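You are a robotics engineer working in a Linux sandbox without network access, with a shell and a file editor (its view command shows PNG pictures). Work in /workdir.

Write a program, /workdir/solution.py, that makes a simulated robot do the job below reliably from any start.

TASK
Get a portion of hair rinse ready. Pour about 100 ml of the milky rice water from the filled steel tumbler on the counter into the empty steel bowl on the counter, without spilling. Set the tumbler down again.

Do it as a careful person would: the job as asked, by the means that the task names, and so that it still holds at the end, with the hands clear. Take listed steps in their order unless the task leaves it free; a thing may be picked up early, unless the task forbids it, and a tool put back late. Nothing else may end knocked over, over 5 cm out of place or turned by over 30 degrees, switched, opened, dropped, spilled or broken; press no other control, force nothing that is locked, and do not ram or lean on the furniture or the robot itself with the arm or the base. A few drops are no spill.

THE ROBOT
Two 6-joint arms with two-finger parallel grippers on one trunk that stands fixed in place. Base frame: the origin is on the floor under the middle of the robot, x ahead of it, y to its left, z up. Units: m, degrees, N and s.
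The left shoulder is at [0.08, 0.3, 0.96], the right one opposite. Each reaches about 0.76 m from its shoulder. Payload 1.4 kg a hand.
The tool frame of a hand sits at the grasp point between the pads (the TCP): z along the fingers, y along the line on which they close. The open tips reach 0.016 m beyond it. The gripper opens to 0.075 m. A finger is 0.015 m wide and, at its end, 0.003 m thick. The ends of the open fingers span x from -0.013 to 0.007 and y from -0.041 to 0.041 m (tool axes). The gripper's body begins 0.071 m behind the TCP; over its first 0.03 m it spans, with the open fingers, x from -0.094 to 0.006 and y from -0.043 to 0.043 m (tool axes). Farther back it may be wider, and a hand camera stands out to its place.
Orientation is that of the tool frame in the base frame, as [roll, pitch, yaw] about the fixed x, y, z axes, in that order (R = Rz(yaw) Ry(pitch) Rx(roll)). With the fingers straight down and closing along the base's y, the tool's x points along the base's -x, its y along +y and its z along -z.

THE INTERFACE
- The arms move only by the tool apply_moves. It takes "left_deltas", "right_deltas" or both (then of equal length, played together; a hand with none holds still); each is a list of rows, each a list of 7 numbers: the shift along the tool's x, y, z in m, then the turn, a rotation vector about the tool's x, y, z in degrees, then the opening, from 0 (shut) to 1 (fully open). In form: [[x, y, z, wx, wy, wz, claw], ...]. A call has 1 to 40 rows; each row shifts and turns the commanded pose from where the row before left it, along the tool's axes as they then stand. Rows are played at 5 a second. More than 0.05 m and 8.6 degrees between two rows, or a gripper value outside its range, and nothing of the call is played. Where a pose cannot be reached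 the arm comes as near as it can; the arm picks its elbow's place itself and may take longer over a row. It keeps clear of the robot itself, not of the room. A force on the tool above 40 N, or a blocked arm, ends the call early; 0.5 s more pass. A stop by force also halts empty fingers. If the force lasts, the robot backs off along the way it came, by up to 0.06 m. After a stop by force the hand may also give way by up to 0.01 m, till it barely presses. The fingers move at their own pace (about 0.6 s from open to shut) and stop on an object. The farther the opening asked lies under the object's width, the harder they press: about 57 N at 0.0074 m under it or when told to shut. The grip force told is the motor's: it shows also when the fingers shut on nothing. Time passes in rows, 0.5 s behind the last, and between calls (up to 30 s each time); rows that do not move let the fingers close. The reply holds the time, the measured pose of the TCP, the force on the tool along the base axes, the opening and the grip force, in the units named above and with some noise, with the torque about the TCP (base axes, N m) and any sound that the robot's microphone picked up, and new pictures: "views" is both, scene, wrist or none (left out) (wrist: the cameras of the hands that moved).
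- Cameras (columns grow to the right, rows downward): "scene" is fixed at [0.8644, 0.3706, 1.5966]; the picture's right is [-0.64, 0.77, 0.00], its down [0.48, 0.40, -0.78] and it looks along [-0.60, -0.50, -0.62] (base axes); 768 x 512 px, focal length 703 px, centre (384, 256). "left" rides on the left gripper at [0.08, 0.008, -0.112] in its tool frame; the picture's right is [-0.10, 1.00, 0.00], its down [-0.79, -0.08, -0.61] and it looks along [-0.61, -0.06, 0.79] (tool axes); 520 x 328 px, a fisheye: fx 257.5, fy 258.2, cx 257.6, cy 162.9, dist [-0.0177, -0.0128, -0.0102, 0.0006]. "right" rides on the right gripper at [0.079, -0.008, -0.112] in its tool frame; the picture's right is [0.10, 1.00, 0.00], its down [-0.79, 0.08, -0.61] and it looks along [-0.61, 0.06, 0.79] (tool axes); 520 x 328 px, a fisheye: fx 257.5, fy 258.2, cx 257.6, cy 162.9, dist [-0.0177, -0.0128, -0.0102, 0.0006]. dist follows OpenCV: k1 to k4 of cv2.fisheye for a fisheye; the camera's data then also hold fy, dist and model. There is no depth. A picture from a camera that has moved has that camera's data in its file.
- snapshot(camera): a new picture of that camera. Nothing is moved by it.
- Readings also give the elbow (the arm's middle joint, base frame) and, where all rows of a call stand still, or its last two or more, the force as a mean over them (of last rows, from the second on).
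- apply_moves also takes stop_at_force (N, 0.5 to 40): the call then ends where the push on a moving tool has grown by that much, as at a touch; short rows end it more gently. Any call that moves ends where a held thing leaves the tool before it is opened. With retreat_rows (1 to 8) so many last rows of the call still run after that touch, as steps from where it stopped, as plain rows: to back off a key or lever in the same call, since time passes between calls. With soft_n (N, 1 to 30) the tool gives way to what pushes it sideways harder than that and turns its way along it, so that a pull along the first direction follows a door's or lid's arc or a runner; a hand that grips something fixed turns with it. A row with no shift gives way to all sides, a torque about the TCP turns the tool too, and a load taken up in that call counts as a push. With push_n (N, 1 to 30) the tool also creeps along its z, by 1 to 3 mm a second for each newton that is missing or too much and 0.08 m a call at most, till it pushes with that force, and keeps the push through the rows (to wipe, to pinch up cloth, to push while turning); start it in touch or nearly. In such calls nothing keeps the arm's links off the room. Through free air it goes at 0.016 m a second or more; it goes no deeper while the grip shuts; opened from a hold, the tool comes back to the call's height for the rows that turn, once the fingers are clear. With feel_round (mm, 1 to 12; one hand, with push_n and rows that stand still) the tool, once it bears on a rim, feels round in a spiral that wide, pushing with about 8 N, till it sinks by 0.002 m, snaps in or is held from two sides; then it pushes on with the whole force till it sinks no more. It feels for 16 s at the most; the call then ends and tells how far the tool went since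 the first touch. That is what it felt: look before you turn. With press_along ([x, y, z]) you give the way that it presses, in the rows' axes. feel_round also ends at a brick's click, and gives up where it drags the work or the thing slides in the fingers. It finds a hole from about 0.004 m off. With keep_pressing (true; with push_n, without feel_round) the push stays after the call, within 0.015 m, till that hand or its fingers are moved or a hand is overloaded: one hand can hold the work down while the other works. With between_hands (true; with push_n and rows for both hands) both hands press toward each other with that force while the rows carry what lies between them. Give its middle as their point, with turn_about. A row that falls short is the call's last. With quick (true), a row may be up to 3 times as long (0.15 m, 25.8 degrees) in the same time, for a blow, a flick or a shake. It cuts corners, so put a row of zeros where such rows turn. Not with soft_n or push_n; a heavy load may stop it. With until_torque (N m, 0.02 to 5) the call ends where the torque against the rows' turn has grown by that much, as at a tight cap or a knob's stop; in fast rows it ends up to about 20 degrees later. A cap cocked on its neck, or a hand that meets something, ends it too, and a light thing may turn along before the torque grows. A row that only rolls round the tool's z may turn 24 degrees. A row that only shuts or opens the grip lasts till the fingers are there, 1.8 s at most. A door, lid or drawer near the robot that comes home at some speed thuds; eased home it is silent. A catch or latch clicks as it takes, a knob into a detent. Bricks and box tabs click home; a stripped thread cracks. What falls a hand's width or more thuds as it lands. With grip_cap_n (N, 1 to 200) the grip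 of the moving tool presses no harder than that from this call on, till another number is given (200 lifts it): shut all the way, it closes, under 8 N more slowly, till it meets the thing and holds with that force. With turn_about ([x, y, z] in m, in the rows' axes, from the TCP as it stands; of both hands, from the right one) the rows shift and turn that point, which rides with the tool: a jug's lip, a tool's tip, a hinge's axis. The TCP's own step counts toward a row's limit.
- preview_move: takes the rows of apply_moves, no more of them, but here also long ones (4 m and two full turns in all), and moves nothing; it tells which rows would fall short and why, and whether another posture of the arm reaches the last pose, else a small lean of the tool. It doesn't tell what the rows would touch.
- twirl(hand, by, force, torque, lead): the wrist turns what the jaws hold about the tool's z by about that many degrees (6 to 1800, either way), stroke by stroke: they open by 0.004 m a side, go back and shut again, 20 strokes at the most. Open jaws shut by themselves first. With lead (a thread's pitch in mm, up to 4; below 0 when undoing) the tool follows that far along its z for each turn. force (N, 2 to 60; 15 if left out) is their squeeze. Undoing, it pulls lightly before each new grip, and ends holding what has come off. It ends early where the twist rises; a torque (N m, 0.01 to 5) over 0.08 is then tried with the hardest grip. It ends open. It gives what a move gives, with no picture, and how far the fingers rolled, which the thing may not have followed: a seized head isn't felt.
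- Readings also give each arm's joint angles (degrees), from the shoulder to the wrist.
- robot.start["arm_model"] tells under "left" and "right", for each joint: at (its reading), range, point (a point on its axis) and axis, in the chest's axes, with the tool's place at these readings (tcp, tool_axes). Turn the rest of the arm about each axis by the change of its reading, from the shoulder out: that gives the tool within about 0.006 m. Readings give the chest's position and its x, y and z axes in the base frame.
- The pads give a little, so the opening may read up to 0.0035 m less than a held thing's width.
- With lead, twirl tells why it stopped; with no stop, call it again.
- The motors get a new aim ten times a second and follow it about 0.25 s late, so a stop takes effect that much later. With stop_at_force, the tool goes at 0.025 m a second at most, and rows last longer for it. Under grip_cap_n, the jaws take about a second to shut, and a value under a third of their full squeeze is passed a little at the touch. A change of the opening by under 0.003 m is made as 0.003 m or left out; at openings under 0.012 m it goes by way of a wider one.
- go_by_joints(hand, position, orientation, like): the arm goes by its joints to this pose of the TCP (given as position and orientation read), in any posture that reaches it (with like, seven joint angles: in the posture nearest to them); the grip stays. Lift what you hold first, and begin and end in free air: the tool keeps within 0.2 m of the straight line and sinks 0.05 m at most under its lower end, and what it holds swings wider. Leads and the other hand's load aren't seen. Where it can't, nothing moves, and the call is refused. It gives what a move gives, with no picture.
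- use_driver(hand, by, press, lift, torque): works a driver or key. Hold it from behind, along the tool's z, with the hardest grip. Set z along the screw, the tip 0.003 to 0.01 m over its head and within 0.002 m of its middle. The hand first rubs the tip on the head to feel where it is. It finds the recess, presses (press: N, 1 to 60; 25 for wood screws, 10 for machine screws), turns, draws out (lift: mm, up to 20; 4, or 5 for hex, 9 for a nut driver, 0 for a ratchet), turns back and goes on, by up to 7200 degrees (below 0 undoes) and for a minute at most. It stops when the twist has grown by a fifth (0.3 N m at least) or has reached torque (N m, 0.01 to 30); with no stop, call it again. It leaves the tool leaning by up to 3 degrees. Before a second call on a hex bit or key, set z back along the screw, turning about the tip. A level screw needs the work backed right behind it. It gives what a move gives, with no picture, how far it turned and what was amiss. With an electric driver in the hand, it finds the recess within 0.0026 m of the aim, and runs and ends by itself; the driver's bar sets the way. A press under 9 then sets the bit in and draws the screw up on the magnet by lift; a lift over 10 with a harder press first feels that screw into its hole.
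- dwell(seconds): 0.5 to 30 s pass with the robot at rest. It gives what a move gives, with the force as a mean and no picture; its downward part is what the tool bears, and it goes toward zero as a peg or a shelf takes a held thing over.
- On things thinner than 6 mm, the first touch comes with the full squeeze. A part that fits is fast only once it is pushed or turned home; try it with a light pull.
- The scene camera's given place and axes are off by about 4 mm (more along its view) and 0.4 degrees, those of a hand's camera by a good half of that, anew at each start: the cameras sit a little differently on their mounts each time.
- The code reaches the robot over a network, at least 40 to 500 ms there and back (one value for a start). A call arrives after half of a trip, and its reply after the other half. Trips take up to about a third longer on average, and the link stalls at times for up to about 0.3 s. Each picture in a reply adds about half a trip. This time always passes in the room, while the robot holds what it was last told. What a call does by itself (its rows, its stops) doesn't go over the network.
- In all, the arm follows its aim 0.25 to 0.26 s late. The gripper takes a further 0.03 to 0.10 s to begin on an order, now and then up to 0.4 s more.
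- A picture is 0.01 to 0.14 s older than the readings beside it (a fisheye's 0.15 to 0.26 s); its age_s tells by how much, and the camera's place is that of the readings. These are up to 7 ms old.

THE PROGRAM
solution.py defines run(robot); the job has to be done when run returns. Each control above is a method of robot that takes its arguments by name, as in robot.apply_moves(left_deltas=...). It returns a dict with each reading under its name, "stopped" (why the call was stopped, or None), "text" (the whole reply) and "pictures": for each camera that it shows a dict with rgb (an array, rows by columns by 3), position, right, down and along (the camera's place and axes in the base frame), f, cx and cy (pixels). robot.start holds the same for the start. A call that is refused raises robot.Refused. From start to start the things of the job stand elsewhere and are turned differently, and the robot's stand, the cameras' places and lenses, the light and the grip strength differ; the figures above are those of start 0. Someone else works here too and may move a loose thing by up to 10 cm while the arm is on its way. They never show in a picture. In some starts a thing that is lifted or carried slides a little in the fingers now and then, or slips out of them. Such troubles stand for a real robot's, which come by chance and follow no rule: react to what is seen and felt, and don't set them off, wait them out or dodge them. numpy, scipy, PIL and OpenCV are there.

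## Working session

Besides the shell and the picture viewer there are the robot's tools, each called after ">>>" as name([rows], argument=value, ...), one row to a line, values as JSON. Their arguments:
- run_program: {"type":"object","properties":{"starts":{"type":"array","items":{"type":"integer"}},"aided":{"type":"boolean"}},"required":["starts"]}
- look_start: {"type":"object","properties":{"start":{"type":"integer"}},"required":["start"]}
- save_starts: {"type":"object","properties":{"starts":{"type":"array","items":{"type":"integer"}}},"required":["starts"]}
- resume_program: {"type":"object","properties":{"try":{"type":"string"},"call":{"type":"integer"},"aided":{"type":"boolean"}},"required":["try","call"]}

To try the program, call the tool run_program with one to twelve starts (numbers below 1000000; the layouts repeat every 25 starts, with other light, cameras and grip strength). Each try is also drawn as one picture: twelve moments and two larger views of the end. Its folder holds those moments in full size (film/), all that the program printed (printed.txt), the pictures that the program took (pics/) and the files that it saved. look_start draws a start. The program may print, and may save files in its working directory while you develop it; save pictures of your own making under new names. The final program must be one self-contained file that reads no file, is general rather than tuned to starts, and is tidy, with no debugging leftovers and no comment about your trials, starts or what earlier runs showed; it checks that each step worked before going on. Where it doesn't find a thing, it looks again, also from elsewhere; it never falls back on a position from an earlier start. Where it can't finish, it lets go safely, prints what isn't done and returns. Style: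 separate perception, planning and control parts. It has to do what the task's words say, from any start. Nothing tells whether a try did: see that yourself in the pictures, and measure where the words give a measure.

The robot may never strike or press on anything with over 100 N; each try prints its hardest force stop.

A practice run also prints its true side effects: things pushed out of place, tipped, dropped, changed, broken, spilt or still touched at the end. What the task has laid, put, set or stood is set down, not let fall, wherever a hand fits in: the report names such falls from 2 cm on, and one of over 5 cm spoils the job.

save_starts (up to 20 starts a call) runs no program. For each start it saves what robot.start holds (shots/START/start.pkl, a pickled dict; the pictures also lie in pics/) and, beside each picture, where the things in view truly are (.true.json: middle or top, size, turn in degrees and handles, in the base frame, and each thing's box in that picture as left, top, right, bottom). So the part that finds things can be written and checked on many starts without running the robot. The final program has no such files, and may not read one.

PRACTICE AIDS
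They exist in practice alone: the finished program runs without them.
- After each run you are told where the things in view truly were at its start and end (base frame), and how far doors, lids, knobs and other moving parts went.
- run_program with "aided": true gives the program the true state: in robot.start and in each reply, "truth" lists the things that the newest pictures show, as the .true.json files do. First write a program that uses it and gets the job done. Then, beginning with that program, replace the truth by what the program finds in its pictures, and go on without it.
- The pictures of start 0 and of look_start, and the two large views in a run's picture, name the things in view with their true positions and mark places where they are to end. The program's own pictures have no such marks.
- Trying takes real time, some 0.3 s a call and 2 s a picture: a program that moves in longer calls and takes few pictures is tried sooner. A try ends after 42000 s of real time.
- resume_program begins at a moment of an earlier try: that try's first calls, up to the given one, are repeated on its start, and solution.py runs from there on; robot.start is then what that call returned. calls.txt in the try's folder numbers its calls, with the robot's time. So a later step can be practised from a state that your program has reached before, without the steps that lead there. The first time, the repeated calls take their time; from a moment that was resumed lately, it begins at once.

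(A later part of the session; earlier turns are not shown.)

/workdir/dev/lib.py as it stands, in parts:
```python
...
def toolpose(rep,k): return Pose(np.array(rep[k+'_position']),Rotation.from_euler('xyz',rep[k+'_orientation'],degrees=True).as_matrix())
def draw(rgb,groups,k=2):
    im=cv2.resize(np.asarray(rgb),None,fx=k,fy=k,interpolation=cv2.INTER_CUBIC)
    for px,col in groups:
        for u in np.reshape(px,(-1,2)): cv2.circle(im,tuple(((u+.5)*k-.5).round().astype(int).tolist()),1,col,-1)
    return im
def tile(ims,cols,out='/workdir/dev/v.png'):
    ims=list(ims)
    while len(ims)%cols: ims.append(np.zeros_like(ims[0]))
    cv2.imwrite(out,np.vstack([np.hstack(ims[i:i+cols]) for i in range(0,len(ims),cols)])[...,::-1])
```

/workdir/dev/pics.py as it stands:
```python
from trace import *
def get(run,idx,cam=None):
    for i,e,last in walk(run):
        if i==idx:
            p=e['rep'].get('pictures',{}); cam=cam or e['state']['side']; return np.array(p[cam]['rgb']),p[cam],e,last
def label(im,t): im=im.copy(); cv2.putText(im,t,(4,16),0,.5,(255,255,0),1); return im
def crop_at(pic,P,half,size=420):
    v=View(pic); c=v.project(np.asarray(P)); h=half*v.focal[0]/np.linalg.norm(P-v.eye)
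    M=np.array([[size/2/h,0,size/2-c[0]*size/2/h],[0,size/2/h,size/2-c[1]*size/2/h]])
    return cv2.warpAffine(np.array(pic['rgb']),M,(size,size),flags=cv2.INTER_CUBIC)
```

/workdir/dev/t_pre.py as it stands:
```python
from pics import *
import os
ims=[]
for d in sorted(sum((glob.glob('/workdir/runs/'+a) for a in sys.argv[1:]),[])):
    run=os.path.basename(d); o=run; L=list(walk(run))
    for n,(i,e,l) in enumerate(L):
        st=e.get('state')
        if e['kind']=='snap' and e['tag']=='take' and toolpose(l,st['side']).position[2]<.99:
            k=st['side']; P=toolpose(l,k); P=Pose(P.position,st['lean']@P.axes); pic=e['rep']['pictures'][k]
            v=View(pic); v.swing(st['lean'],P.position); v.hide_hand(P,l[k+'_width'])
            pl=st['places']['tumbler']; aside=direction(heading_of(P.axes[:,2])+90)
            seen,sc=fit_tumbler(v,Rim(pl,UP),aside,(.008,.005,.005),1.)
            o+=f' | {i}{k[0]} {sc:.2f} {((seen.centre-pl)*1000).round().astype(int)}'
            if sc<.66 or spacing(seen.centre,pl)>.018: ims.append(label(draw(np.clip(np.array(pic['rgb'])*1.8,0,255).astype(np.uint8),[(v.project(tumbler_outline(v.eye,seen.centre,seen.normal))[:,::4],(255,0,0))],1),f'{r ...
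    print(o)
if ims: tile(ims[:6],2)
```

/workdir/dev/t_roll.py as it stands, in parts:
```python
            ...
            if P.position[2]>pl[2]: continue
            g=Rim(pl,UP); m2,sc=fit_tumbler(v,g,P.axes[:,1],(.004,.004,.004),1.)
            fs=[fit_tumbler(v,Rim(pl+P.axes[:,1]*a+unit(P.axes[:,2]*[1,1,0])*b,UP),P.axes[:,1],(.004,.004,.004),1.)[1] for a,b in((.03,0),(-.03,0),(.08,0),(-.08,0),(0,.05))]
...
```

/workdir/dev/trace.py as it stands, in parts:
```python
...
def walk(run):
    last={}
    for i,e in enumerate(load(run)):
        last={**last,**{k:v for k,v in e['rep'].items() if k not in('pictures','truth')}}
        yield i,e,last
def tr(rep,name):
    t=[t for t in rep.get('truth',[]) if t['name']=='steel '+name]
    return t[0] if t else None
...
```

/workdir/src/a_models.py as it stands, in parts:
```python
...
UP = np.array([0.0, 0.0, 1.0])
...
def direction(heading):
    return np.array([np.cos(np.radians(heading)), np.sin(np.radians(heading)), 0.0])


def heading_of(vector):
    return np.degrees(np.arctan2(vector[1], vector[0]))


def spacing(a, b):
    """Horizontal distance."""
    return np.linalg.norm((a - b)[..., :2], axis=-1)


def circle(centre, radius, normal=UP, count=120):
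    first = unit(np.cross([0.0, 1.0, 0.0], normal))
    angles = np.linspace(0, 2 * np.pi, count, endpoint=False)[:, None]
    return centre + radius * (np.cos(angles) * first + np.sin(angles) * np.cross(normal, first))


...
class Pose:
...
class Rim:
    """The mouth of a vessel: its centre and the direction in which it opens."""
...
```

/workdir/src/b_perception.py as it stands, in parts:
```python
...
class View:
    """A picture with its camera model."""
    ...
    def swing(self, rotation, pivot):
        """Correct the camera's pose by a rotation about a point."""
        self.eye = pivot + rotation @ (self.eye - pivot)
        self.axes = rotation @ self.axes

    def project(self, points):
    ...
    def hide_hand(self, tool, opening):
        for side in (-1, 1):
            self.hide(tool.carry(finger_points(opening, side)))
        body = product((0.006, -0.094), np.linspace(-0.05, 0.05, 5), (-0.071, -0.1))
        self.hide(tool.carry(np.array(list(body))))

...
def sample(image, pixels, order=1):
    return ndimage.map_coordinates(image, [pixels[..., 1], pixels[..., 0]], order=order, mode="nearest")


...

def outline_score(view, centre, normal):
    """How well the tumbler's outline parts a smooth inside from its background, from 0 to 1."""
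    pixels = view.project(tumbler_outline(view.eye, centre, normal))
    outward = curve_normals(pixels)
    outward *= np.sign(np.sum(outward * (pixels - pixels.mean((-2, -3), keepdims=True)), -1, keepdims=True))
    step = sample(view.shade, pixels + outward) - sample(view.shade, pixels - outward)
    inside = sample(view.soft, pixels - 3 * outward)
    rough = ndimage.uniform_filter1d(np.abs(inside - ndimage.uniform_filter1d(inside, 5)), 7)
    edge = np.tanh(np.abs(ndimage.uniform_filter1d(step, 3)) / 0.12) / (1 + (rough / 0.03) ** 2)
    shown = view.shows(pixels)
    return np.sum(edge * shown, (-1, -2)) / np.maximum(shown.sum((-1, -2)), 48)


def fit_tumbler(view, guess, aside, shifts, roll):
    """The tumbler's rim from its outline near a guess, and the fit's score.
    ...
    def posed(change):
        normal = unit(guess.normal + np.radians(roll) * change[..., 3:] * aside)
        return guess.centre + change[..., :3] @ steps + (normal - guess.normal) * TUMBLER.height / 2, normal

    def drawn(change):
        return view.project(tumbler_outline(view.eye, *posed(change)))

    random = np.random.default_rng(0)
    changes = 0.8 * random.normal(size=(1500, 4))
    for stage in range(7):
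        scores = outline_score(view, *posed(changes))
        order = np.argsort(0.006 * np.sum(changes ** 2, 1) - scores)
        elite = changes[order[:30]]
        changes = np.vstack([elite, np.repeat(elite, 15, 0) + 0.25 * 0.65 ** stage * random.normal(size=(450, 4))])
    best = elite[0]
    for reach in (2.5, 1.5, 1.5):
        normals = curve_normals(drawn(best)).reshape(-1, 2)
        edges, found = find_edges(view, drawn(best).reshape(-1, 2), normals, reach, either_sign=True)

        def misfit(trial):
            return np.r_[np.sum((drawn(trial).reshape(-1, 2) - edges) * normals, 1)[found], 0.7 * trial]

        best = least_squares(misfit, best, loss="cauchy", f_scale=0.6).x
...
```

```bash
cd /workdir/dev && sed -i 's/(.004,.004,.004),1.)/(.008,.005,.005),1.)/; s/if sc<.58:/if sc<.66 or spacing(seen.centre,pl)>.018:/' t_pre.py && python3 t_pre.py 013_start32; cp v.png v2.png; cat > t_3.py <<'E'
from pics import *
ims=[]
L=list(walk('013_start3'))
for n,(i,e,l) in enumerate(L[:-1]):
    st=e.get('state')
    if i>=17 and st and 'places' in st:
        print(i,e['tag'],e['kind'],st['places'],Rotation.from_matrix(st['lean']).as_rotvec(degrees=True).round(1))
        if e['kind']=='snap' and i>=22:
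            k=st['side']; P=toolpose(l,k); pic=e['rep']['pictures'][k]; v=View(pic); nx=L[n+1][1]['state']; v.swing(nx['lean'],P.position)
            ims.append(label(draw(pic['rgb'],[(v.project(circle(nx['places']['tumbler'],.036,count=24)),(255,0,0))],1),str(i)))
tile(ims,2)
E
python3 t_3.py
```

```text
013_start32 | 38l 0.35 [10  8  1] | 51r 0.71 [0 2 1] | 75l 0.48 [-1 16  0] | 85l 0.51 [ 9  7 -4]
17 take move {'bowl': array([0.4181, 0.0983, 0.9307]), 'tumbler': array([ 0.4918, -0.166 ,  0.9711])} [-0.5  0.2 -0.1]
18 take snap {'bowl': array([0.4181, 0.0983, 0.9307]), 'tumbler': array([ 0.4918, -0.166 ,  0.9711])} [-0.5  0.2 -0.1]
19 inspect move {'bowl': array([0.4181, 0.0983, 0.9307]), 'tumbler': array([ 0.4918, -0.166 ,  0.9711])} [-0.5  0.2 -0.1]
20 inspect snap {'bowl': array([0.4181, 0.0983, 0.9307]), 'tumbler': array([ 0.4918, -0.166 ,  0.9711])} [-0.5  0.2 -0.1]
21 inspect move {'bowl': array([0.4182, 0.0987, 0.9312]), 'tumbler': array([ 0.4918, -0.166 ,  0.9711])} [-0.9 -0.5 -0.1]
22 inspect snap {'bowl': array([0.4182, 0.0987, 0.9312]), 'tumbler': array([ 0.4918, -0.166 ,  0.9711])} [-0.9 -0.5 -0.1]
23 inspect move {'bowl': array([0.4182, 0.0987, 0.9312]), 'tumbler': array([ 0.3842, -0.055 ,  1.0158])} [-0.9 -0.6 -0.1]
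24 inspect snap {'bowl': array([0.4182, 0.0987, 0.9312]), 'tumbler': array([ 0.3842, -0.055 ,  1.0158])} [-0.9 -0.6 -0.1]
25 inspect move {'bowl': array([0.4182, 0.0987, 0.9312]), 'tumbler': array([ 0.3467, -0.0229,  1.0158])} [-0.9 -0.4 -0.1]
26 inspect snap {'bowl': array([0.4182, 0.0987, 0.9312]), 'tumbler': array([ 0.3467, -0.0229,  1.0158])} [-0.9 -0.4 -0.1]
27 inspect move {'bowl': array([0.4182, 0.0987, 0.9312]), 'tumbler': array([0.3618, 0.0194, 0.9595])} [-1.1 -3.8 -0.1]
28 inspect snap {'bowl': array([0.4182, 0.0987, 0.9312]), 'tumbler': array([0.3618, 0.0194, 0.9595])} [-1.1 -3.8 -0.1]
29 use move {'bowl': array([0.4182, 0.0987, 0.9312]), 'tumbler': array([0.3618, 0.0299, 0.9658])} [ 1.4  1.6 -0.1]
```

View /workdir/dev/v.png

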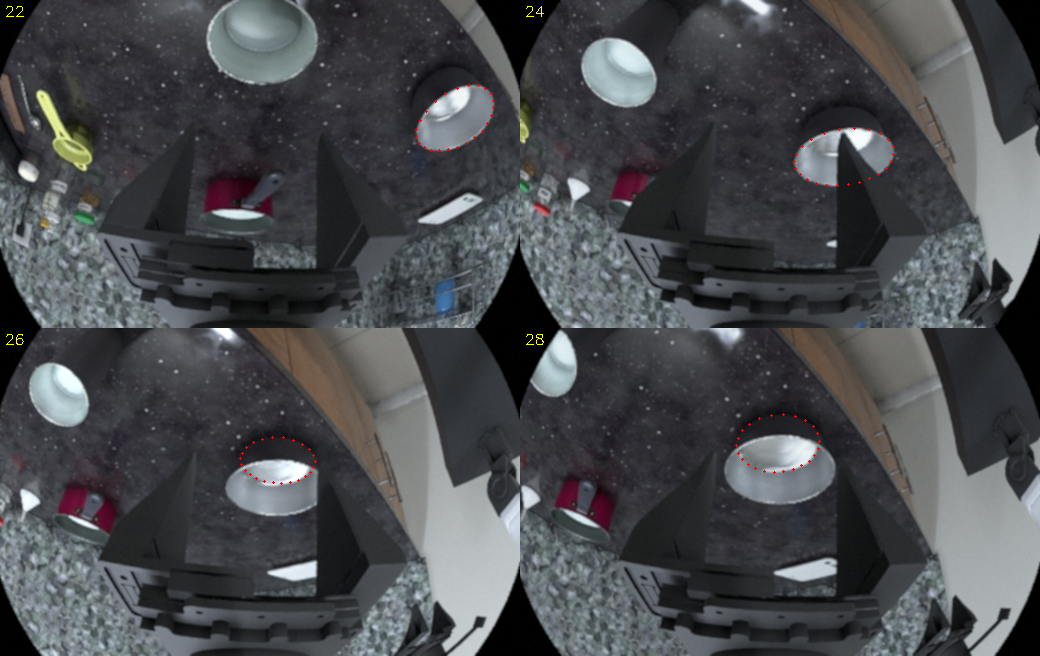

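View /workdir/dev/v2.png

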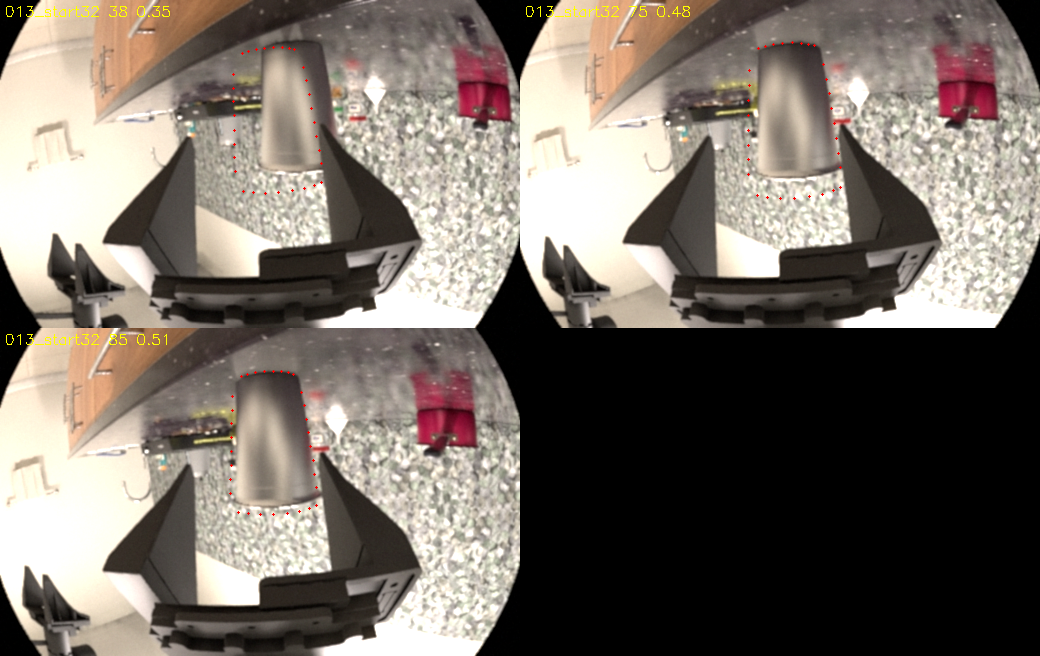

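```bash
cd /workdir/dev && cat > t_32.py <<'E'
from pics import *
for run,idx in (('013_start32',(38,75,85)),('012_start32',(45,105)),('012_start33',(17,)),('010_start18',None)):
  L=list(walk(run))
  for n,(i,e,l) in enumerate(L):
    st=e.get('state')
    if e['kind']=='snap' and e['tag']=='take' and toolpose(l,st['side']).position[2]<.99 and (idx is None or i in idx):
        k=st['side']; P=toolpose(l,k); P=Pose(P.position,st['lean']@P.axes); pic=e['rep']['pictures'][k]
        v=View(pic); v.swing(st['lean'],P.position); v.hide_hand(P,l[k+'_width']); pl=st['places']['tumbler']; h=heading_of(P.axes[:,2])
        res=[]
        for a in(-.01,0,.01,.02,.03):
            for z in (0,-.012):
                s,sc=fit_tumbler(v,Rim(pl+a*direction(h)+z*UP,UP),direction(h+90),(.005,.005,.005),1.); d=s.centre-pl
                res.append((round(sc,2),round(d@direction(h)*1000),round(d@direction(h+90)*1000),round(d[2]*1000)))
        t=tr(e['rep'],'tumbler')
        print(run,i,'place',pl,'true',t['centre'],'lean',Rotation.from_matrix(st['lean']).as_rotvec(degrees=True).round(1),'best',[tuple(map(float,r)) for r in sorted(res)[::-1][:2]],'joints',l[k+'_joint angles'],'sight joints',L[n-3][2][k+'_joint angles'])
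E
python3 t_32.py
```

```text
013_start32 38 place [ 0.4976 -0.1876  0.9689] true [0.518, -0.184, 0.928] lean [-2.  -0.4  0.1] best [(0.41, 24.0, 16.0, -8.0), (0.41, 8.0, 13.0, -10.0)] joints [48.6, 34.6, 0.0, 87.7, -2.8, 92.2, 0.2] sight joints [46.4, 54.0, 0.0, 21.8, 56.8, 90.7, 0.0]
013_start32 75 place [ 0.5324 -0.1376  0.9674] true [0.538, -0.14, 0.928] lean [-2.1 -0.9  0.1] best [(0.8, 11.0, 13.0, -7.0), (0.79, 11.0, 13.0, -7.0)] joints [43.2, 32.3, 0.0, 91.7, -4.3, 91.9, 0.1] sight joints [41.7, 46.0, 0.0, 38.2, 48.5, 90.9, -0.9]
013_start32 85 place [ 0.5322 -0.1379  0.9675] true [0.538, -0.14, 0.928] lean [-2.2 -0.8  0.1] best [(0.81, 11.0, 12.0, -7.0), (0.81, 11.0, 12.0, -7.0)] joints [43.4, 32.4, 0.0, 91.8, -4.5, 92.3, 0.1] sight joints [42.0, 45.6, 0.0, 38.7, 48.6, 91.1, -0.8]
012_start32 45 place [ 0.5283 -0.1438  0.9676] true [0.532, -0.146, 0.928] lean [-2.  -0.7  0.1] best [(0.82, 10.0, 14.0, -7.0), (0.81, 10.0, 14.0, -7.0)] joints [44.0, 32.4, 0.0, 91.7, -4.8, 91.6, -0.1] sight joints [42.9, 46.0, 0.0, 39.2, 48.4, 91.0, -0.8]
012_start32 105 place [ 0.5286 -0.1432  0.9675] true [0.532, -0.146, 0.928] lean [-2.1 -0.9  0.1] best [(0.83, 10.0, 12.0, -6.0), (0.83, 10.0, 12.0, -6.0)] joints [44.2, 32.6, 0.0, 91.0, -4.1, 92.0, 0.0] sight joints [42.7, 45.8, 0.0, 39.2, 47.8, 90.8, -0.8]
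012_start33 17 place [ 0.5692 -0.0975  0.9917] true [0.575, -0.099, 0.928] lean [0.7 5.6 0. ] best [(0.75, 12.0, 0.0, -3.0), (0.75, 12.0, 0.0, -3.0)] joints [22.7, 10.2, 0.0, 123.3, -20.6, 92.0, -2.2] sight joints [23.4, 9.4, 0.0, 91.7, 24.8, 92.4, -1.1]
010_start18 29 place [ 0.5553 -0.3617  0.967 ] true [0.555, -0.361, 0.928] lean [-0.8 -1.9  0. ] best [(0.85, 10.0, 1.0, -4.0), (0.85, 10.0, 1.0, -4.0)] joints [-7.1, 3.6, 0.0, 131.9, -15.8, 89.8, 0.3] sight joints [-7.1, 5.1, 0.0, 99.4, 28.1, 89.4, 0.2]
```

```bash
cd /workdir && python3 - <<'E'
def sub(f,a,b):
    s=open(f).read(); assert s.count(a)==1,(f,a,s.count(a)); open(f,'w').write(s.replace(a,b))
B='src/b_perception.py'
sub(B,'''def outline_score(view, centre, normal):
    """How well the tumbler's outline parts a smooth inside from its background, from 0 to 1."""
''','''def outline_score(view, centre, normal, slack):
    """How well the tumbler's outline parts a smooth inside from its background, from 0 to 1.

    The outline may be off by slack pixels.
    """
''')
sub(B,'''    step = sample(view.shade, pixels + outward) - sample(view.shade, pixels - outward)
    inside = sample(view.soft, pixels - 3 * outward)
''','''    step = sample(view.shade, pixels + slack * outward) - sample(view.shade, pixels - slack * outward)
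    inside = sample(view.soft, pixels - (2 + slack) * outward)
''')
sub(B,'''    changes = 0.8 * random.normal(size=(1500, 4))
    for stage in range(7):
        scores = outline_score(view, *posed(changes))
        order = np.argsort(0.006 * np.sum(changes ** 2, 1) - scores)
        elite = changes[order[:30]]
        changes = np.vstack([elite, np.repeat(elite, 15, 0) + 0.25 * 0.65 ** stage * random.normal(size=(450, 4))])
''','''    changes = 1.2 * random.normal(size=(6000, 4))
    for stage, slack in enumerate((4, 3, 2.5, 2, 1.5, 1, 1, 1, 1)):
        scores = outline_score(view, *posed(changes), slack)
        order = np.argsort(0.004 * np.sum(changes ** 2, 1) - scores)
        elite = changes[order[:60]]
        changes = np.vstack([elite, np.repeat(elite, 15, 0) + 0.3 * 0.7 ** stage * random.normal(size=(900, 4))])
''')
E
cd dev; cat > t_false.py <<'E'
from pics import *
import os
from multiprocessing import Pool
SH=(.012,.012,.007)
def one(d):
    run=os.path.basename(d); out=[]; rng=np.random.default_rng(len(run)+int(run[9:]))
    for i,e,l in walk(run):
        st=e.get('state')
        if e['kind']=='snap' and e['tag']=='take' and toolpose(l,st['side']).position[2]<.99 and (i<30 or run=='013_start32'):
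            k=st['side']; P=toolpose(l,k); P=Pose(P.position,st['lean']@P.axes)
            v=View(e['rep']['pictures'][k]); v.swing(st['lean'],P.position); v.hide_hand(P,l[k+'_width'])
            pl=st['places']['tumbler']; h=heading_of(P.axes[:,2]); f=lambda p:fit_tumbler(v,Rim(p,UP),direction(h+90),SH,1.5)
            t0=time.time(); s0,sc0=f(pl); out.append((0,sc0,0,0)); dd=s0.centre-pl
            if run.endswith('32'): print(run,i,round(sc0,2),np.round([dd@direction(h)*1000,dd@direction(h+90)*1000,dd[2]*1000]),round(time.time()-t0,1),flush=True)
            for r in (rng.uniform(.012,.022),rng.uniform(.022,.032),rng.uniform(.04,.07),rng.uniform(.07,.1)):
                g=s0.centre+r*direction(rng.uniform(0,360))+rng.normal()*.004*UP; s,sc=f(g); out.append((r,sc,spacing(s.centre,s0.centre),spacing(s.centre,g)))
    return out
with Pool(2) as p: R=np.array(sum(p.map(one,sorted(glob.glob('/workdir/runs/01[123]*'))),[]))
T=R[R[:,0]==0]; print('true',np.sort(T[:,1]).round(2))
for lo,hi in((.01,.022),(.022,.032),(.04,.07),(.07,.1)):
    F=R[(R[:,0]>lo)&(R[:,0]<=hi)]; good=F[:,2]<.005; W=F[~good]; print(lo,hi,len(F),'recovered',good.sum(),'wrong top',W[np.argsort(-W[:,1])][:4].round(3).tolist())
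E
time python3 t_false.py
```

```text
012_start32 21 0.7 [11.  2.  4.] 0.5
013_start32 38 0.78 [ 25.  33. -11.] 0.5
013_start32 51 0.72 [0. 2. 1.] 0.5
013_start32 75 0.81 [11. 14. -7.] 0.5
013_start32 85 0.81 [11. 12. -7.] 0.5
true [0.66 0.68 0.69 0.69 0.7  0.7  0.72 0.73 0.73 0.73 0.74 0.75 0.75 0.75 0.77 0.77 0.78 0.78 0.79 0.79 0.79 0.81 0.81 0.84 0.86]
0.01 0.022 25 recovered 22 wrong top [[0.019, 0.734, 0.009, 0.01], [0.013, 0.719, 0.009, 0.008], [0.02, 0.665, 0.009, 0.011]]
0.022 0.032 25 recovered 23 wrong top [[0.025, 0.719, 0.009, 0.018], [0.025, 0.65, 0.009, 0.022]]
0.04 0.07 25 recovered 11 wrong top [[0.041, 0.764, 0.009, 0.036], [0.041, 0.759, 0.01, 0.031], [0.068, 0.748, 0.009, 0.06], [0.043, 0.656, 0.011, 0.032]]
0.07 0.1 25 recovered 0 wrong top [[0.095, 0.582, 0.074, 0.053], [0.075, 0.563, 0.048, 0.034], [0.095, 0.548, 0.078, 0.056], [0.099, 0.547, 0.053, 0.06]]
real	0m38.222s
user	1m4.842s
sys	0m2.428s
```

```bash
cd /workdir; ls; wc -l src/*; cat src/a_models.py
```

```text
dev
pics
runs
shots
solution.py
src
src_v6
src_v7
start0
  173 src/a_models.py
  289 src/b_perception.py
  275 src/c_planning.py
  502 src/d_control.py
 1239 total
"""Pour about 100 ml of rice water from the steel tumbler into the steel bowl.

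The vessels are found by their rims. The liquid line inside the tumbler tells how much it
holds, and its shape tells how far it has to be tilted to give up the portion. When it stands
on the counter again the line is read once more, and a short portion is topped up.

Units are metres, degrees, seconds and millilitres.
"""
from dataclasses import dataclass
from itertools import product

import cv2
import numpy as np
from scipy import ndimage
from scipy.optimize import least_squares
from scipy.spatial.transform import Rotation

# ======================================================================================
# Geometry and models
# ======================================================================================

PORTION = 100.0
COUNTER_HEIGHT = 0.88
UP = np.array([0.0, 0.0, 1.0])


class Trouble(Exception):
    """A step did not work."""


def unit(vector):
    return vector / (np.linalg.norm(vector, axis=-1, keepdims=True) + 1e-12)


def turn(axis, angle):
    """Rotation matrices about an axis, for one angle or an array of them."""
    return Rotation.from_rotvec(np.radians(angle)[..., None] * unit(np.asarray(axis, float))).as_matrix()


def align(source, target):
    """The smallest rotation that takes one direction to another."""
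    return turn(np.cross(source, target), angle_between(source, target))


def angle_between(a, b):
    return np.degrees(np.arctan2(np.linalg.norm(np.cross(a, b)), np.dot(a, b)))


def direction(heading):
    return np.array([np.cos(np.radians(heading)), np.sin(np.radians(heading)), 0.0])


def heading_of(vector):
    return np.degrees(np.arctan2(vector[1], vector[0]))


def spacing(a, b):
    """Horizontal distance."""
    return np.linalg.norm((a - b)[..., :2], axis=-1)


def circle(centre, radius, normal=UP, count=120):
    first = unit(np.cross([0.0, 1.0, 0.0], normal))
    angles = np.linspace(0, 2 * np.pi, count, endpoint=False)[:, None]
    return centre + radius * (np.cos(angles) * first + np.sin(angles) * np.cross(normal, first))


@dataclass(frozen=True)
class Pose:
    position: np.ndarray
    axes: np.ndarray

    def carry(self, points):
        """From this frame to the base frame."""
        return self.position + points @ self.axes.T

    def local(self, points):
        """From the base frame to this frame."""
        return (points - self.position) @ self.axes

    def shifted(self, offset):
        return Pose(self.position + offset, self.axes)

    def swing_to(self, other):
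        """The turn to another pose, as a rotation vector in this frame."""
        return Rotation.from_matrix(self.axes.T @ other.axes).as_rotvec(degrees=True)

    def toward(self, other, share):
        return Pose(self.position + share * (other.position - self.position),
                    self.axes @ Rotation.from_rotvec(share * self.swing_to(other), degrees=True).as_matrix())


@dataclass(frozen=True)
class Rim:
    """The mouth of a vessel: its centre and the direction in which it opens."""
    centre: np.ndarray
    normal: np.ndarray


@dataclass(frozen=True)
class Vessel:
    name: str
    radius: float
    height: float

    @property
    def top(self):
        return COUNTER_HEIGHT + self.height


TUMBLER = Vessel("tumbler", 0.036, 0.095)
BOWL = Vessel("bowl", 0.0678, 0.053)
TAPER = 0.094
SHEET = 0.0006
LIP_RADIUS = 0.0352
CAPACITY = 0.92e6  # millilitres that the tumbler takes for each cubic metre of its plain cone
CLING_ANGLE = 1.7  # the liquid clings to the lip as if the tilt were so much less


def outer_radius(depth):
    """Of the tumbler's wall, so far under its rim."""
    return 0.0253 + TAPER * (TUMBLER.height - depth)


def inner_radius(depth):
    return outer_radius(depth) - SHEET


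SLICE = 0.00025
DEPTHS = np.arange(SLICE / 2, TUMBLER.height - 0.001, SLICE)


def volume_under(depth):
    """What the upright tumbler holds when the liquid stands so far under its rim."""
    return CAPACITY * SLICE * np.sum(np.pi * inner_radius(DEPTHS[DEPTHS > depth]) ** 2)


def volume_kept(tilt):
    """What the tumbler can hold at this tilt."""
    radius = inner_radius(DEPTHS)
    shore = np.clip((LIP_RADIUS - DEPTHS / np.tan(np.radians(tilt))) / radius, -1, 1)
    return CAPACITY * SLICE * np.sum(radius ** 2 * (np.arccos(shore) - shore * np.sqrt(1 - shore ** 2)))


def tilt_keeping(volume):
    tilts = np.arange(90.0, 4.0, -1.0)
    return float(np.interp(volume, [volume_kept(tilt) for tilt in tilts], tilts))


def tumbler_points(mouth):
    depths = np.linspace(0, TUMBLER.height, 13)
    return np.vstack([circle(mouth.centre - depth * mouth.normal,
                             outer_radius(depth) if depth else TUMBLER.radius, mouth.normal, 16)
                      for depth in depths])


def finger_points(opening, side):
    """Corners of a finger in the tool frame."""
    corners = np.array([[0.007, 0.0, 0.016], [-0.013, 0.0, 0.016], [0.007, 0.003, 0.016],
                        [-0.013, 0.003, 0.016], [0.013, 0.0, -0.03], [0.012, 0.015, -0.03],
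                        [0.01, 0.02, -0.05], [0.006, 0.0, -0.071], [0.006, 0.025, -0.071],
                        [-0.06, 0.0, -0.071], [-0.06, 0.015, -0.071]])
    return (corners + [0, opening / 2, 0]) * [1, side, 1]


def hand_points(opening=0.075):
    """Corners of the fingers, the gripper's body, the camera and the wrist in the tool frame."""
    body = list(product((0.006, -0.044, -0.094), (-0.043, 0.043), (-0.071, -0.101)))
    camera = list(product((0.09,), (-0.018, 0.018), (-0.1, -0.125)))
    wrist = list(product((-0.004, -0.084), (-0.035, 0.035), (-0.2,)))
    return np.vstack([finger_points(opening, 1), finger_points(opening, -1), body, camera, wrist])
```

```bash
cd /workdir; cat src/b_perception.py
```

```text
# ======================================================================================
# Perception
# ======================================================================================

class View:
    """A picture with its camera model."""

    def __init__(self, picture):
        rgb = np.asarray(picture["rgb"])
        grey = cv2.cvtColor(rgb, cv2.COLOR_RGB2GRAY)
        blurred = cv2.GaussianBlur(rgb.astype(np.float32), (0, 0), 1.5)
        self.chroma = np.ptp(blurred, axis=2) / (blurred.max(2) + 25)
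        self.grey = grey.astype(np.float32)
        self.shade = np.log(self.grey + 20)
        self.soft = cv2.GaussianBlur(self.shade, (0, 0), 1.0)
        self.eye = np.array(picture["position"], float)
        axes = np.column_stack([picture["right"], picture["down"], picture["along"]])
        self.axes = Rotation.from_matrix(axes).as_matrix()
        self.focal = np.array([picture["f"], picture.get("fy", picture["f"])])
        self.middle = np.array([picture["cx"], picture["cy"]]) - 0.5
        self.fisheye = picture.get("dist")
        self.clear = np.zeros(grey.shape, np.uint8)
        self.clear[3:-3, 3:-3] = 1
        if self.fisheye is not None:
            rows, columns = np.indices(grey.shape)
            self.clear[np.hypot(columns - self.middle[0], rows - self.middle[1]) > 0.97 * self.focal[0]] = 0

    def swing(self, rotation, pivot):
        """Correct the camera's pose by a rotation about a point."""
        self.eye = pivot + rotation @ (self.eye - pivot)
        self.axes = rotation @ self.axes

    def project(self, points):
        local = (points - self.eye) @ self.axes
        if self.fisheye is None:
            return local[..., :2] / np.maximum(local[..., 2:], 1e-3) * self.focal + self.middle
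        aside = np.maximum(np.hypot(local[..., 0], local[..., 1]), 1e-9)
        angle = np.minimum(np.arctan2(aside, local[..., 2]), 1.3)
        bent = angle * np.polyval([*self.fisheye[::-1], 1.0], angle ** 2)
        return local[..., :2] * (bent / aside)[..., None] * self.focal + self.middle

    def region(self, points):
        """The part of the picture that these points span, as a mask."""
        hull = cv2.convexHull(np.clip(self.project(points), -2000, 2000).astype(np.int32))
        return cv2.fillConvexPoly(np.zeros_like(self.clear), hull, 1) > 0

    def hide(self, points):
        self.clear[ndimage.binary_dilation(self.region(points), np.ones((3, 3)), 3)] = 0

    def hide_hand(self, tool, opening):
        for side in (-1, 1):
            self.hide(tool.carry(finger_points(opening, side)))
        body = product((0.006, -0.094), np.linspace(-0.05, 0.05, 5), (-0.071, -0.1))
        self.hide(tool.carry(np.array(list(body))))

    def shows(self, pixels):
        return sample(self.clear, pixels, order=0) > 0


def sample(image, pixels, order=1):
    return ndimage.map_coordinates(image, [pixels[..., 1], pixels[..., 0]], order=order, mode="nearest")


def curve_normals(pixels):
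    tangents = unit(np.gradient(pixels, axis=-2))
    return np.stack([tangents[..., 1], -tangents[..., 0]], -1)


def find_edges(view, pixels, normals, reach, either_sign=False):
    """Near each pixel, the step from bright to dark along its normal; and whether there is one."""
    offsets = np.arange(-reach - 1, reach + 1.01, 0.25)
    tangents = np.stack([-normals[:, 1], normals[:, 0]], 1)
    lines = pixels[:, None] + normals[:, None] * offsets[:, None]
    profile = np.mean([sample(view.grey, lines + tangents[:, None] * aside) for aside in (-1, 0, 1)], 0)
    fall = -4 * ndimage.gaussian_filter1d(profile, 2, axis=1, order=1)
    if either_sign:
        fall = np.abs(fall)
    contrast = fall / (ndimage.gaussian_filter1d(profile, 4, axis=1) + 30)
    best = 4 + np.argmax((contrast * np.exp(-0.5 * (offsets / reach) ** 2))[:, 4:-4], 1)
    each = np.arange(len(pixels))
    for _ in range(3):
        best = best + (fall[each, best + 1] > fall[each, best]) - (fall[each, best - 1] > fall[each, best])
    before, peak, after = (fall[each, best + step] for step in (-1, 0, 1))
    fine = np.clip(0.5 * (before - after) / np.minimum(before - 2 * peak + after, -1e-6), -1, 1)
    edges = pixels + normals * (offsets[best] + 0.25 * fine)[:, None]
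    return edges, (contrast[each, best] > 0.04) & view.shows(edges)


def nudged(rim, change):
    """A rim shifted by the first three numbers and tipped by the last two."""
    first = unit(np.cross([0.0, 1.0, 0.0], rim.normal))
    return Rim(rim.centre + change[:3],
               unit(rim.normal + change[3] * first + change[4] * np.cross(rim.normal, first)))


def ring_peaks(view, vessel, near, span, normal, step=0.0015):
    """Places in a plane where a bright disc as wide as the vessel's mouth shows, with scores."""
    plane = Pose(near, align(UP, normal))
    ticks = [np.arange(-half, half, step) for half in np.broadcast_to(span, 2) + vessel.radius]
    grid = np.stack(np.meshgrid(*ticks, [0.0], indexing="ij"), -1)[:, :, 0]
    pixels = view.project(plane.carry(grid)).astype(np.float32)
    flat = cv2.remap(view.shade, pixels, None, cv2.INTER_LINEAR, borderMode=cv2.BORDER_REPLICATE)
    slopes = np.array(np.gradient(cv2.GaussianBlur(flat, (0, 0), 0.8)))
    slopes *= cv2.remap(view.clear, pixels, None, cv2.INTER_NEAREST) / (np.hypot(*slopes) + 0.03)
    size = int(vessel.radius / step) + 4
    spokes = np.mgrid[-size:size + 1, -size:size + 1]
    length = np.hypot(*spokes) + 1e-9
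    band = np.exp(-0.5 * ((length - vessel.radius / step - 0.6) / 0.7) ** 2)
    score = -sum(cv2.filter2D(slope, -1, (band / band.sum() * spoke / length).astype(np.float32),
                              borderType=cv2.BORDER_CONSTANT) for slope, spoke in zip(slopes, spokes))
    tops = (score == ndimage.maximum_filter(score, 15)) & (score > 0.1) & np.all(np.abs(grid[..., :2]) <= span, -1)
    return list(zip(score[tops], plane.carry(grid[tops])))


def fit_rim(view, vessel, guess, tip_freedom):
    """Fit the vessel's rim to the edges near a guess.

    Gives the rim and, for points all round it, which are in sight and which lie on an edge.
    """
    def drawn(change):
        rim = nudged(guess, change)
        return view.project(circle(rim.centre, vessel.radius, rim.normal))

    change = np.zeros(5)
    for reach in (6, 4, 2.5, 1.5, 1.5):
        pixels = drawn(change)
        normals = curve_normals(pixels)
        normals *= np.sign(np.sum(normals * (pixels - pixels.mean(0))))
        edges, found = find_edges(view, pixels, normals, reach)

        def misfit(trial):
            off = np.sum((drawn(trial) - edges) * normals, 1)[found]
            return np.r_[off, trial[:3] * 5, np.degrees(trial[3:]) * 0.3 / tip_freedom]

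        change = least_squares(misfit, change, loss="cauchy", f_scale=reach / 4,
                               x_scale=[0.001] * 3 + [0.01] * 2, max_nfev=15).x
    pixels = drawn(change)
    on_edge = found & (np.abs(np.sum((pixels - edges) * normals, 1)) < 0.7)
    return nudged(guess, change), view.shows(pixels), on_edge


def coloured_share(view, vessel, rim):
    """How much of a supposed vessel shows a colour, which steel does not."""
    foot = circle(rim.centre - vessel.height * rim.normal, 0.7 * vessel.radius, rim.normal)
    body = view.region(np.vstack([circle(rim.centre, vessel.radius, rim.normal), foot])) & (view.clear > 0)
    return np.sum(view.chroma[body] > 0.3) / max(body.sum(), 1)


def find_rims(view, vessel, near, span, normal=UP, rise=0.018, tip=0.0, tip_freedom=6.0):
    """Rims of the vessel's size within span of a place, the best first.

    The place may be off by rise along the normal, and the normal by tip.
    """
    across = np.cross(near - view.eye, normal)
    peaks = []
    for lift in np.arange(-rise, rise + 1e-6, 0.006):
        for lean in np.arange(-tip, tip + 1e-6, 3.0):
            tipped = turn(across, lean) @ normal
            peaks += [(score, Rim(centre, tipped))
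                      for score, centre in ring_peaks(view, vessel, near + lift * normal, span, tipped)]
    tried, rims = [], []
    for _, guess in sorted(peaks, key=lambda peak: -peak[0]):
        pixel = view.project(guess.centre)
        if any(np.linalg.norm(pixel - other) < 4 for other in tried):
            continue
        tried.append(pixel)
        rim, in_sight, on_edge = fit_rim(view, vessel, guess, tip_freedom)
        if (on_edge.mean() > 0.3 and on_edge.sum() > 0.55 * in_sight.sum()
                and abs((rim.centre - near) @ normal) < rise + 0.05 * np.linalg.norm(rim.centre - view.eye)
                and angle_between(rim.normal, normal) < tip + 5 and coloured_share(view, vessel, rim) < 0.12):
            rims.append((on_edge.mean(), rim))
        if len(tried) == 5:
            break
    return [rim for _, rim in sorted(rims, key=lambda entry: -entry[0])]


def scene_places(view, vessel):
    """Where on the counter, within the arms' reach, the fixed camera shows such a vessel."""
    rims = find_rims(view, vessel, np.array([0.53, 0.0, vessel.top]), (0.26, 0.52), rise=0.0, tip_freedom=0.5)
    sights = [rim.centre - view.eye for rim in rims
              if view.shows(view.project(circle(rim.centre, vessel.radius))).mean() > 0.7]
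    return [view.eye + sight * (vessel.top - view.eye[2]) / sight[2] for sight in sights]


def lies_within(view, tumbler, bowl):
    """Whether a supposed tumbler rim is only a ring on the inside of the bowl."""
    mouth = view.project(circle(bowl, BOWL.radius + 0.004)).astype(np.float32)
    ring = view.project(circle(tumbler, TUMBLER.radius, count=20))
    return np.mean([cv2.pointPolygonTest(mouth, tuple(pixel), False) > 0 for pixel in ring]) > 0.7


def liquid_line_evidence(view, rim):
    """For each of DEPTHS, how sharp a level line runs along the tumbler's far wall there."""
    to_eye = view.eye - rim.centre
    away = -unit(to_eye - (to_eye @ rim.normal) * rim.normal)
    spokes = turn(rim.normal, np.linspace(-50, 50, 60)) @ away
    wall = (rim.centre - DEPTHS[:, None, None] * rim.normal + inner_radius(DEPTHS)[:, None, None] * spokes)
    sight = view.eye - wall
    exits = wall + sight * (DEPTHS[:, None] / (sight @ rim.normal))[..., None]
    pixels = view.project(wall)
    seen = (np.linalg.norm(exits - rim.centre, axis=-1) < TUMBLER.radius - 0.0035) & view.shows(pixels)
    shade = ndimage.uniform_filter1d(sample(view.shade, pixels), 9, axis=1)
    slope = ndimage.gaussian_filter1d(shade, 2, axis=0, order=1)
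    sharp = np.abs(slope - ndimage.gaussian_filter1d(slope, 10, axis=0))
    evidence = np.sum(np.sqrt(sharp / SLICE * 0.001) * seen, 1) / np.maximum(seen.sum(1), 25)
    return np.where(DEPTHS > 0.012, evidence, 0.0)


def liquid_depth(evidences):
    """The depth of the liquid line from several pictures, and how many times it outdoes the next best."""
    evidences = [evidence - np.median(evidence[evidence > 0]) for evidence in evidences]
    total = sum(ndimage.maximum_filter1d(evidence, 13) for evidence in evidences)
    apart = np.abs(DEPTHS - DEPTHS[np.argmax(ndimage.gaussian_filter1d(total, 4))])
    near = np.where(apart < 0.006, evidences, -np.inf)
    telling = near[near.max(1) >= 0.3 * near.max()]
    return np.median(DEPTHS[telling.argmax(1)]), total.max() / max(total[apart > 0.008].max(), 1e-6)


def tumbler_outline(eye, centre, normal):
    """The curves that bound the tumbler for an eye under its rim: both sides, foot and rim.

    centre and normal may be stacks of poses.
    """
    centre, normal = centre[..., None, :], normal[..., None, :]
    height = np.sum((eye - centre) * normal, -1, keepdims=True)
    level = eye - centre - height * normal
    front = unit(level)
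    aside = np.cross(normal, front)
    depths = np.linspace(0.01, TUMBLER.height - 0.004, 32)[:, None]
    radius = outer_radius(depths)
    cosine = (radius + TAPER * (height + depths)) / np.linalg.norm(level, axis=-1, keepdims=True)
    curves = [centre - depths * normal + radius * (cosine * front + side * np.sqrt(1 - cosine ** 2) * aside)
              for side in (-1, 1)]
    angles = np.radians(np.linspace(-55, 55, 32))[:, None]
    arc = np.cos(angles) * front + np.sin(angles) * aside
    curves.append(centre - TUMBLER.height * normal + (outer_radius(TUMBLER.height) - 0.001) * arc)
    curves.append(centre + TUMBLER.radius * arc)
    return np.stack(curves, -3)


def outline_score(view, centre, normal, slack):
    """How well the tumbler's outline parts a smooth inside from its background, from 0 to 1.

    The outline may be off by slack pixels.
    """
    pixels = view.project(tumbler_outline(view.eye, centre, normal))
    outward = curve_normals(pixels)
    outward *= np.sign(np.sum(outward * (pixels - pixels.mean((-2, -3), keepdims=True)), -1, keepdims=True))
    step = sample(view.shade, pixels + slack * outward) - sample(view.shade, pixels - slack * outward)
    inside = sample(view.soft, pixels - (2 + slack) * outward)
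    rough = ndimage.uniform_filter1d(np.abs(inside - ndimage.uniform_filter1d(inside, 5)), 7)
    edge = np.tanh(np.abs(ndimage.uniform_filter1d(step, 3)) / 0.12) / (1 + (rough / 0.03) ** 2)
    shown = view.shows(pixels)
    return np.sum(edge * shown, (-1, -2)) / np.maximum(shown.sum((-1, -2)), 48)


def fit_tumbler(view, guess, aside, shifts, roll):
    """The tumbler's rim from its outline near a guess, and the fit's score.

    It may be shifted by about so much ahead, aside and along its axis, and rolled by about so
    much to the side. How it tips toward the camera hardly shows, and is kept as guessed.
    """
    aside = unit(aside - (aside @ guess.normal) * guess.normal)
    steps = np.array([np.cross(aside, guess.normal), aside, guess.normal]) * np.array(shifts)[:, None]

    def posed(change):
        normal = unit(guess.normal + np.radians(roll) * change[..., 3:] * aside)
        return guess.centre + change[..., :3] @ steps + (normal - guess.normal) * TUMBLER.height / 2, normal

    def drawn(change):
        return view.project(tumbler_outline(view.eye, *posed(change)))

    random = np.random.default_rng(0)
    changes = 1.2 * random.normal(size=(6000, 4))
    for stage, slack in enumerate((4, 3, 2.5, 2, 1.5, 1, 1, 1, 1)):
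        scores = outline_score(view, *posed(changes), slack)
        order = np.argsort(0.004 * np.sum(changes ** 2, 1) - scores)
        elite = changes[order[:60]]
        changes = np.vstack([elite, np.repeat(elite, 15, 0) + 0.3 * 0.7 ** stage * random.normal(size=(900, 4))])
    best = elite[0]
    for reach in (2.5, 1.5, 1.5):
        normals = curve_normals(drawn(best)).reshape(-1, 2)
        edges, found = find_edges(view, drawn(best).reshape(-1, 2), normals, reach, either_sign=True)

        def misfit(trial):
            return np.r_[np.sum((drawn(trial).reshape(-1, 2) - edges) * normals, 1)[found], 0.7 * trial]

        best = least_squares(misfit, best, loss="cauchy", f_scale=0.6).x
    return Rim(*posed(best)), scores[order[0]]
```

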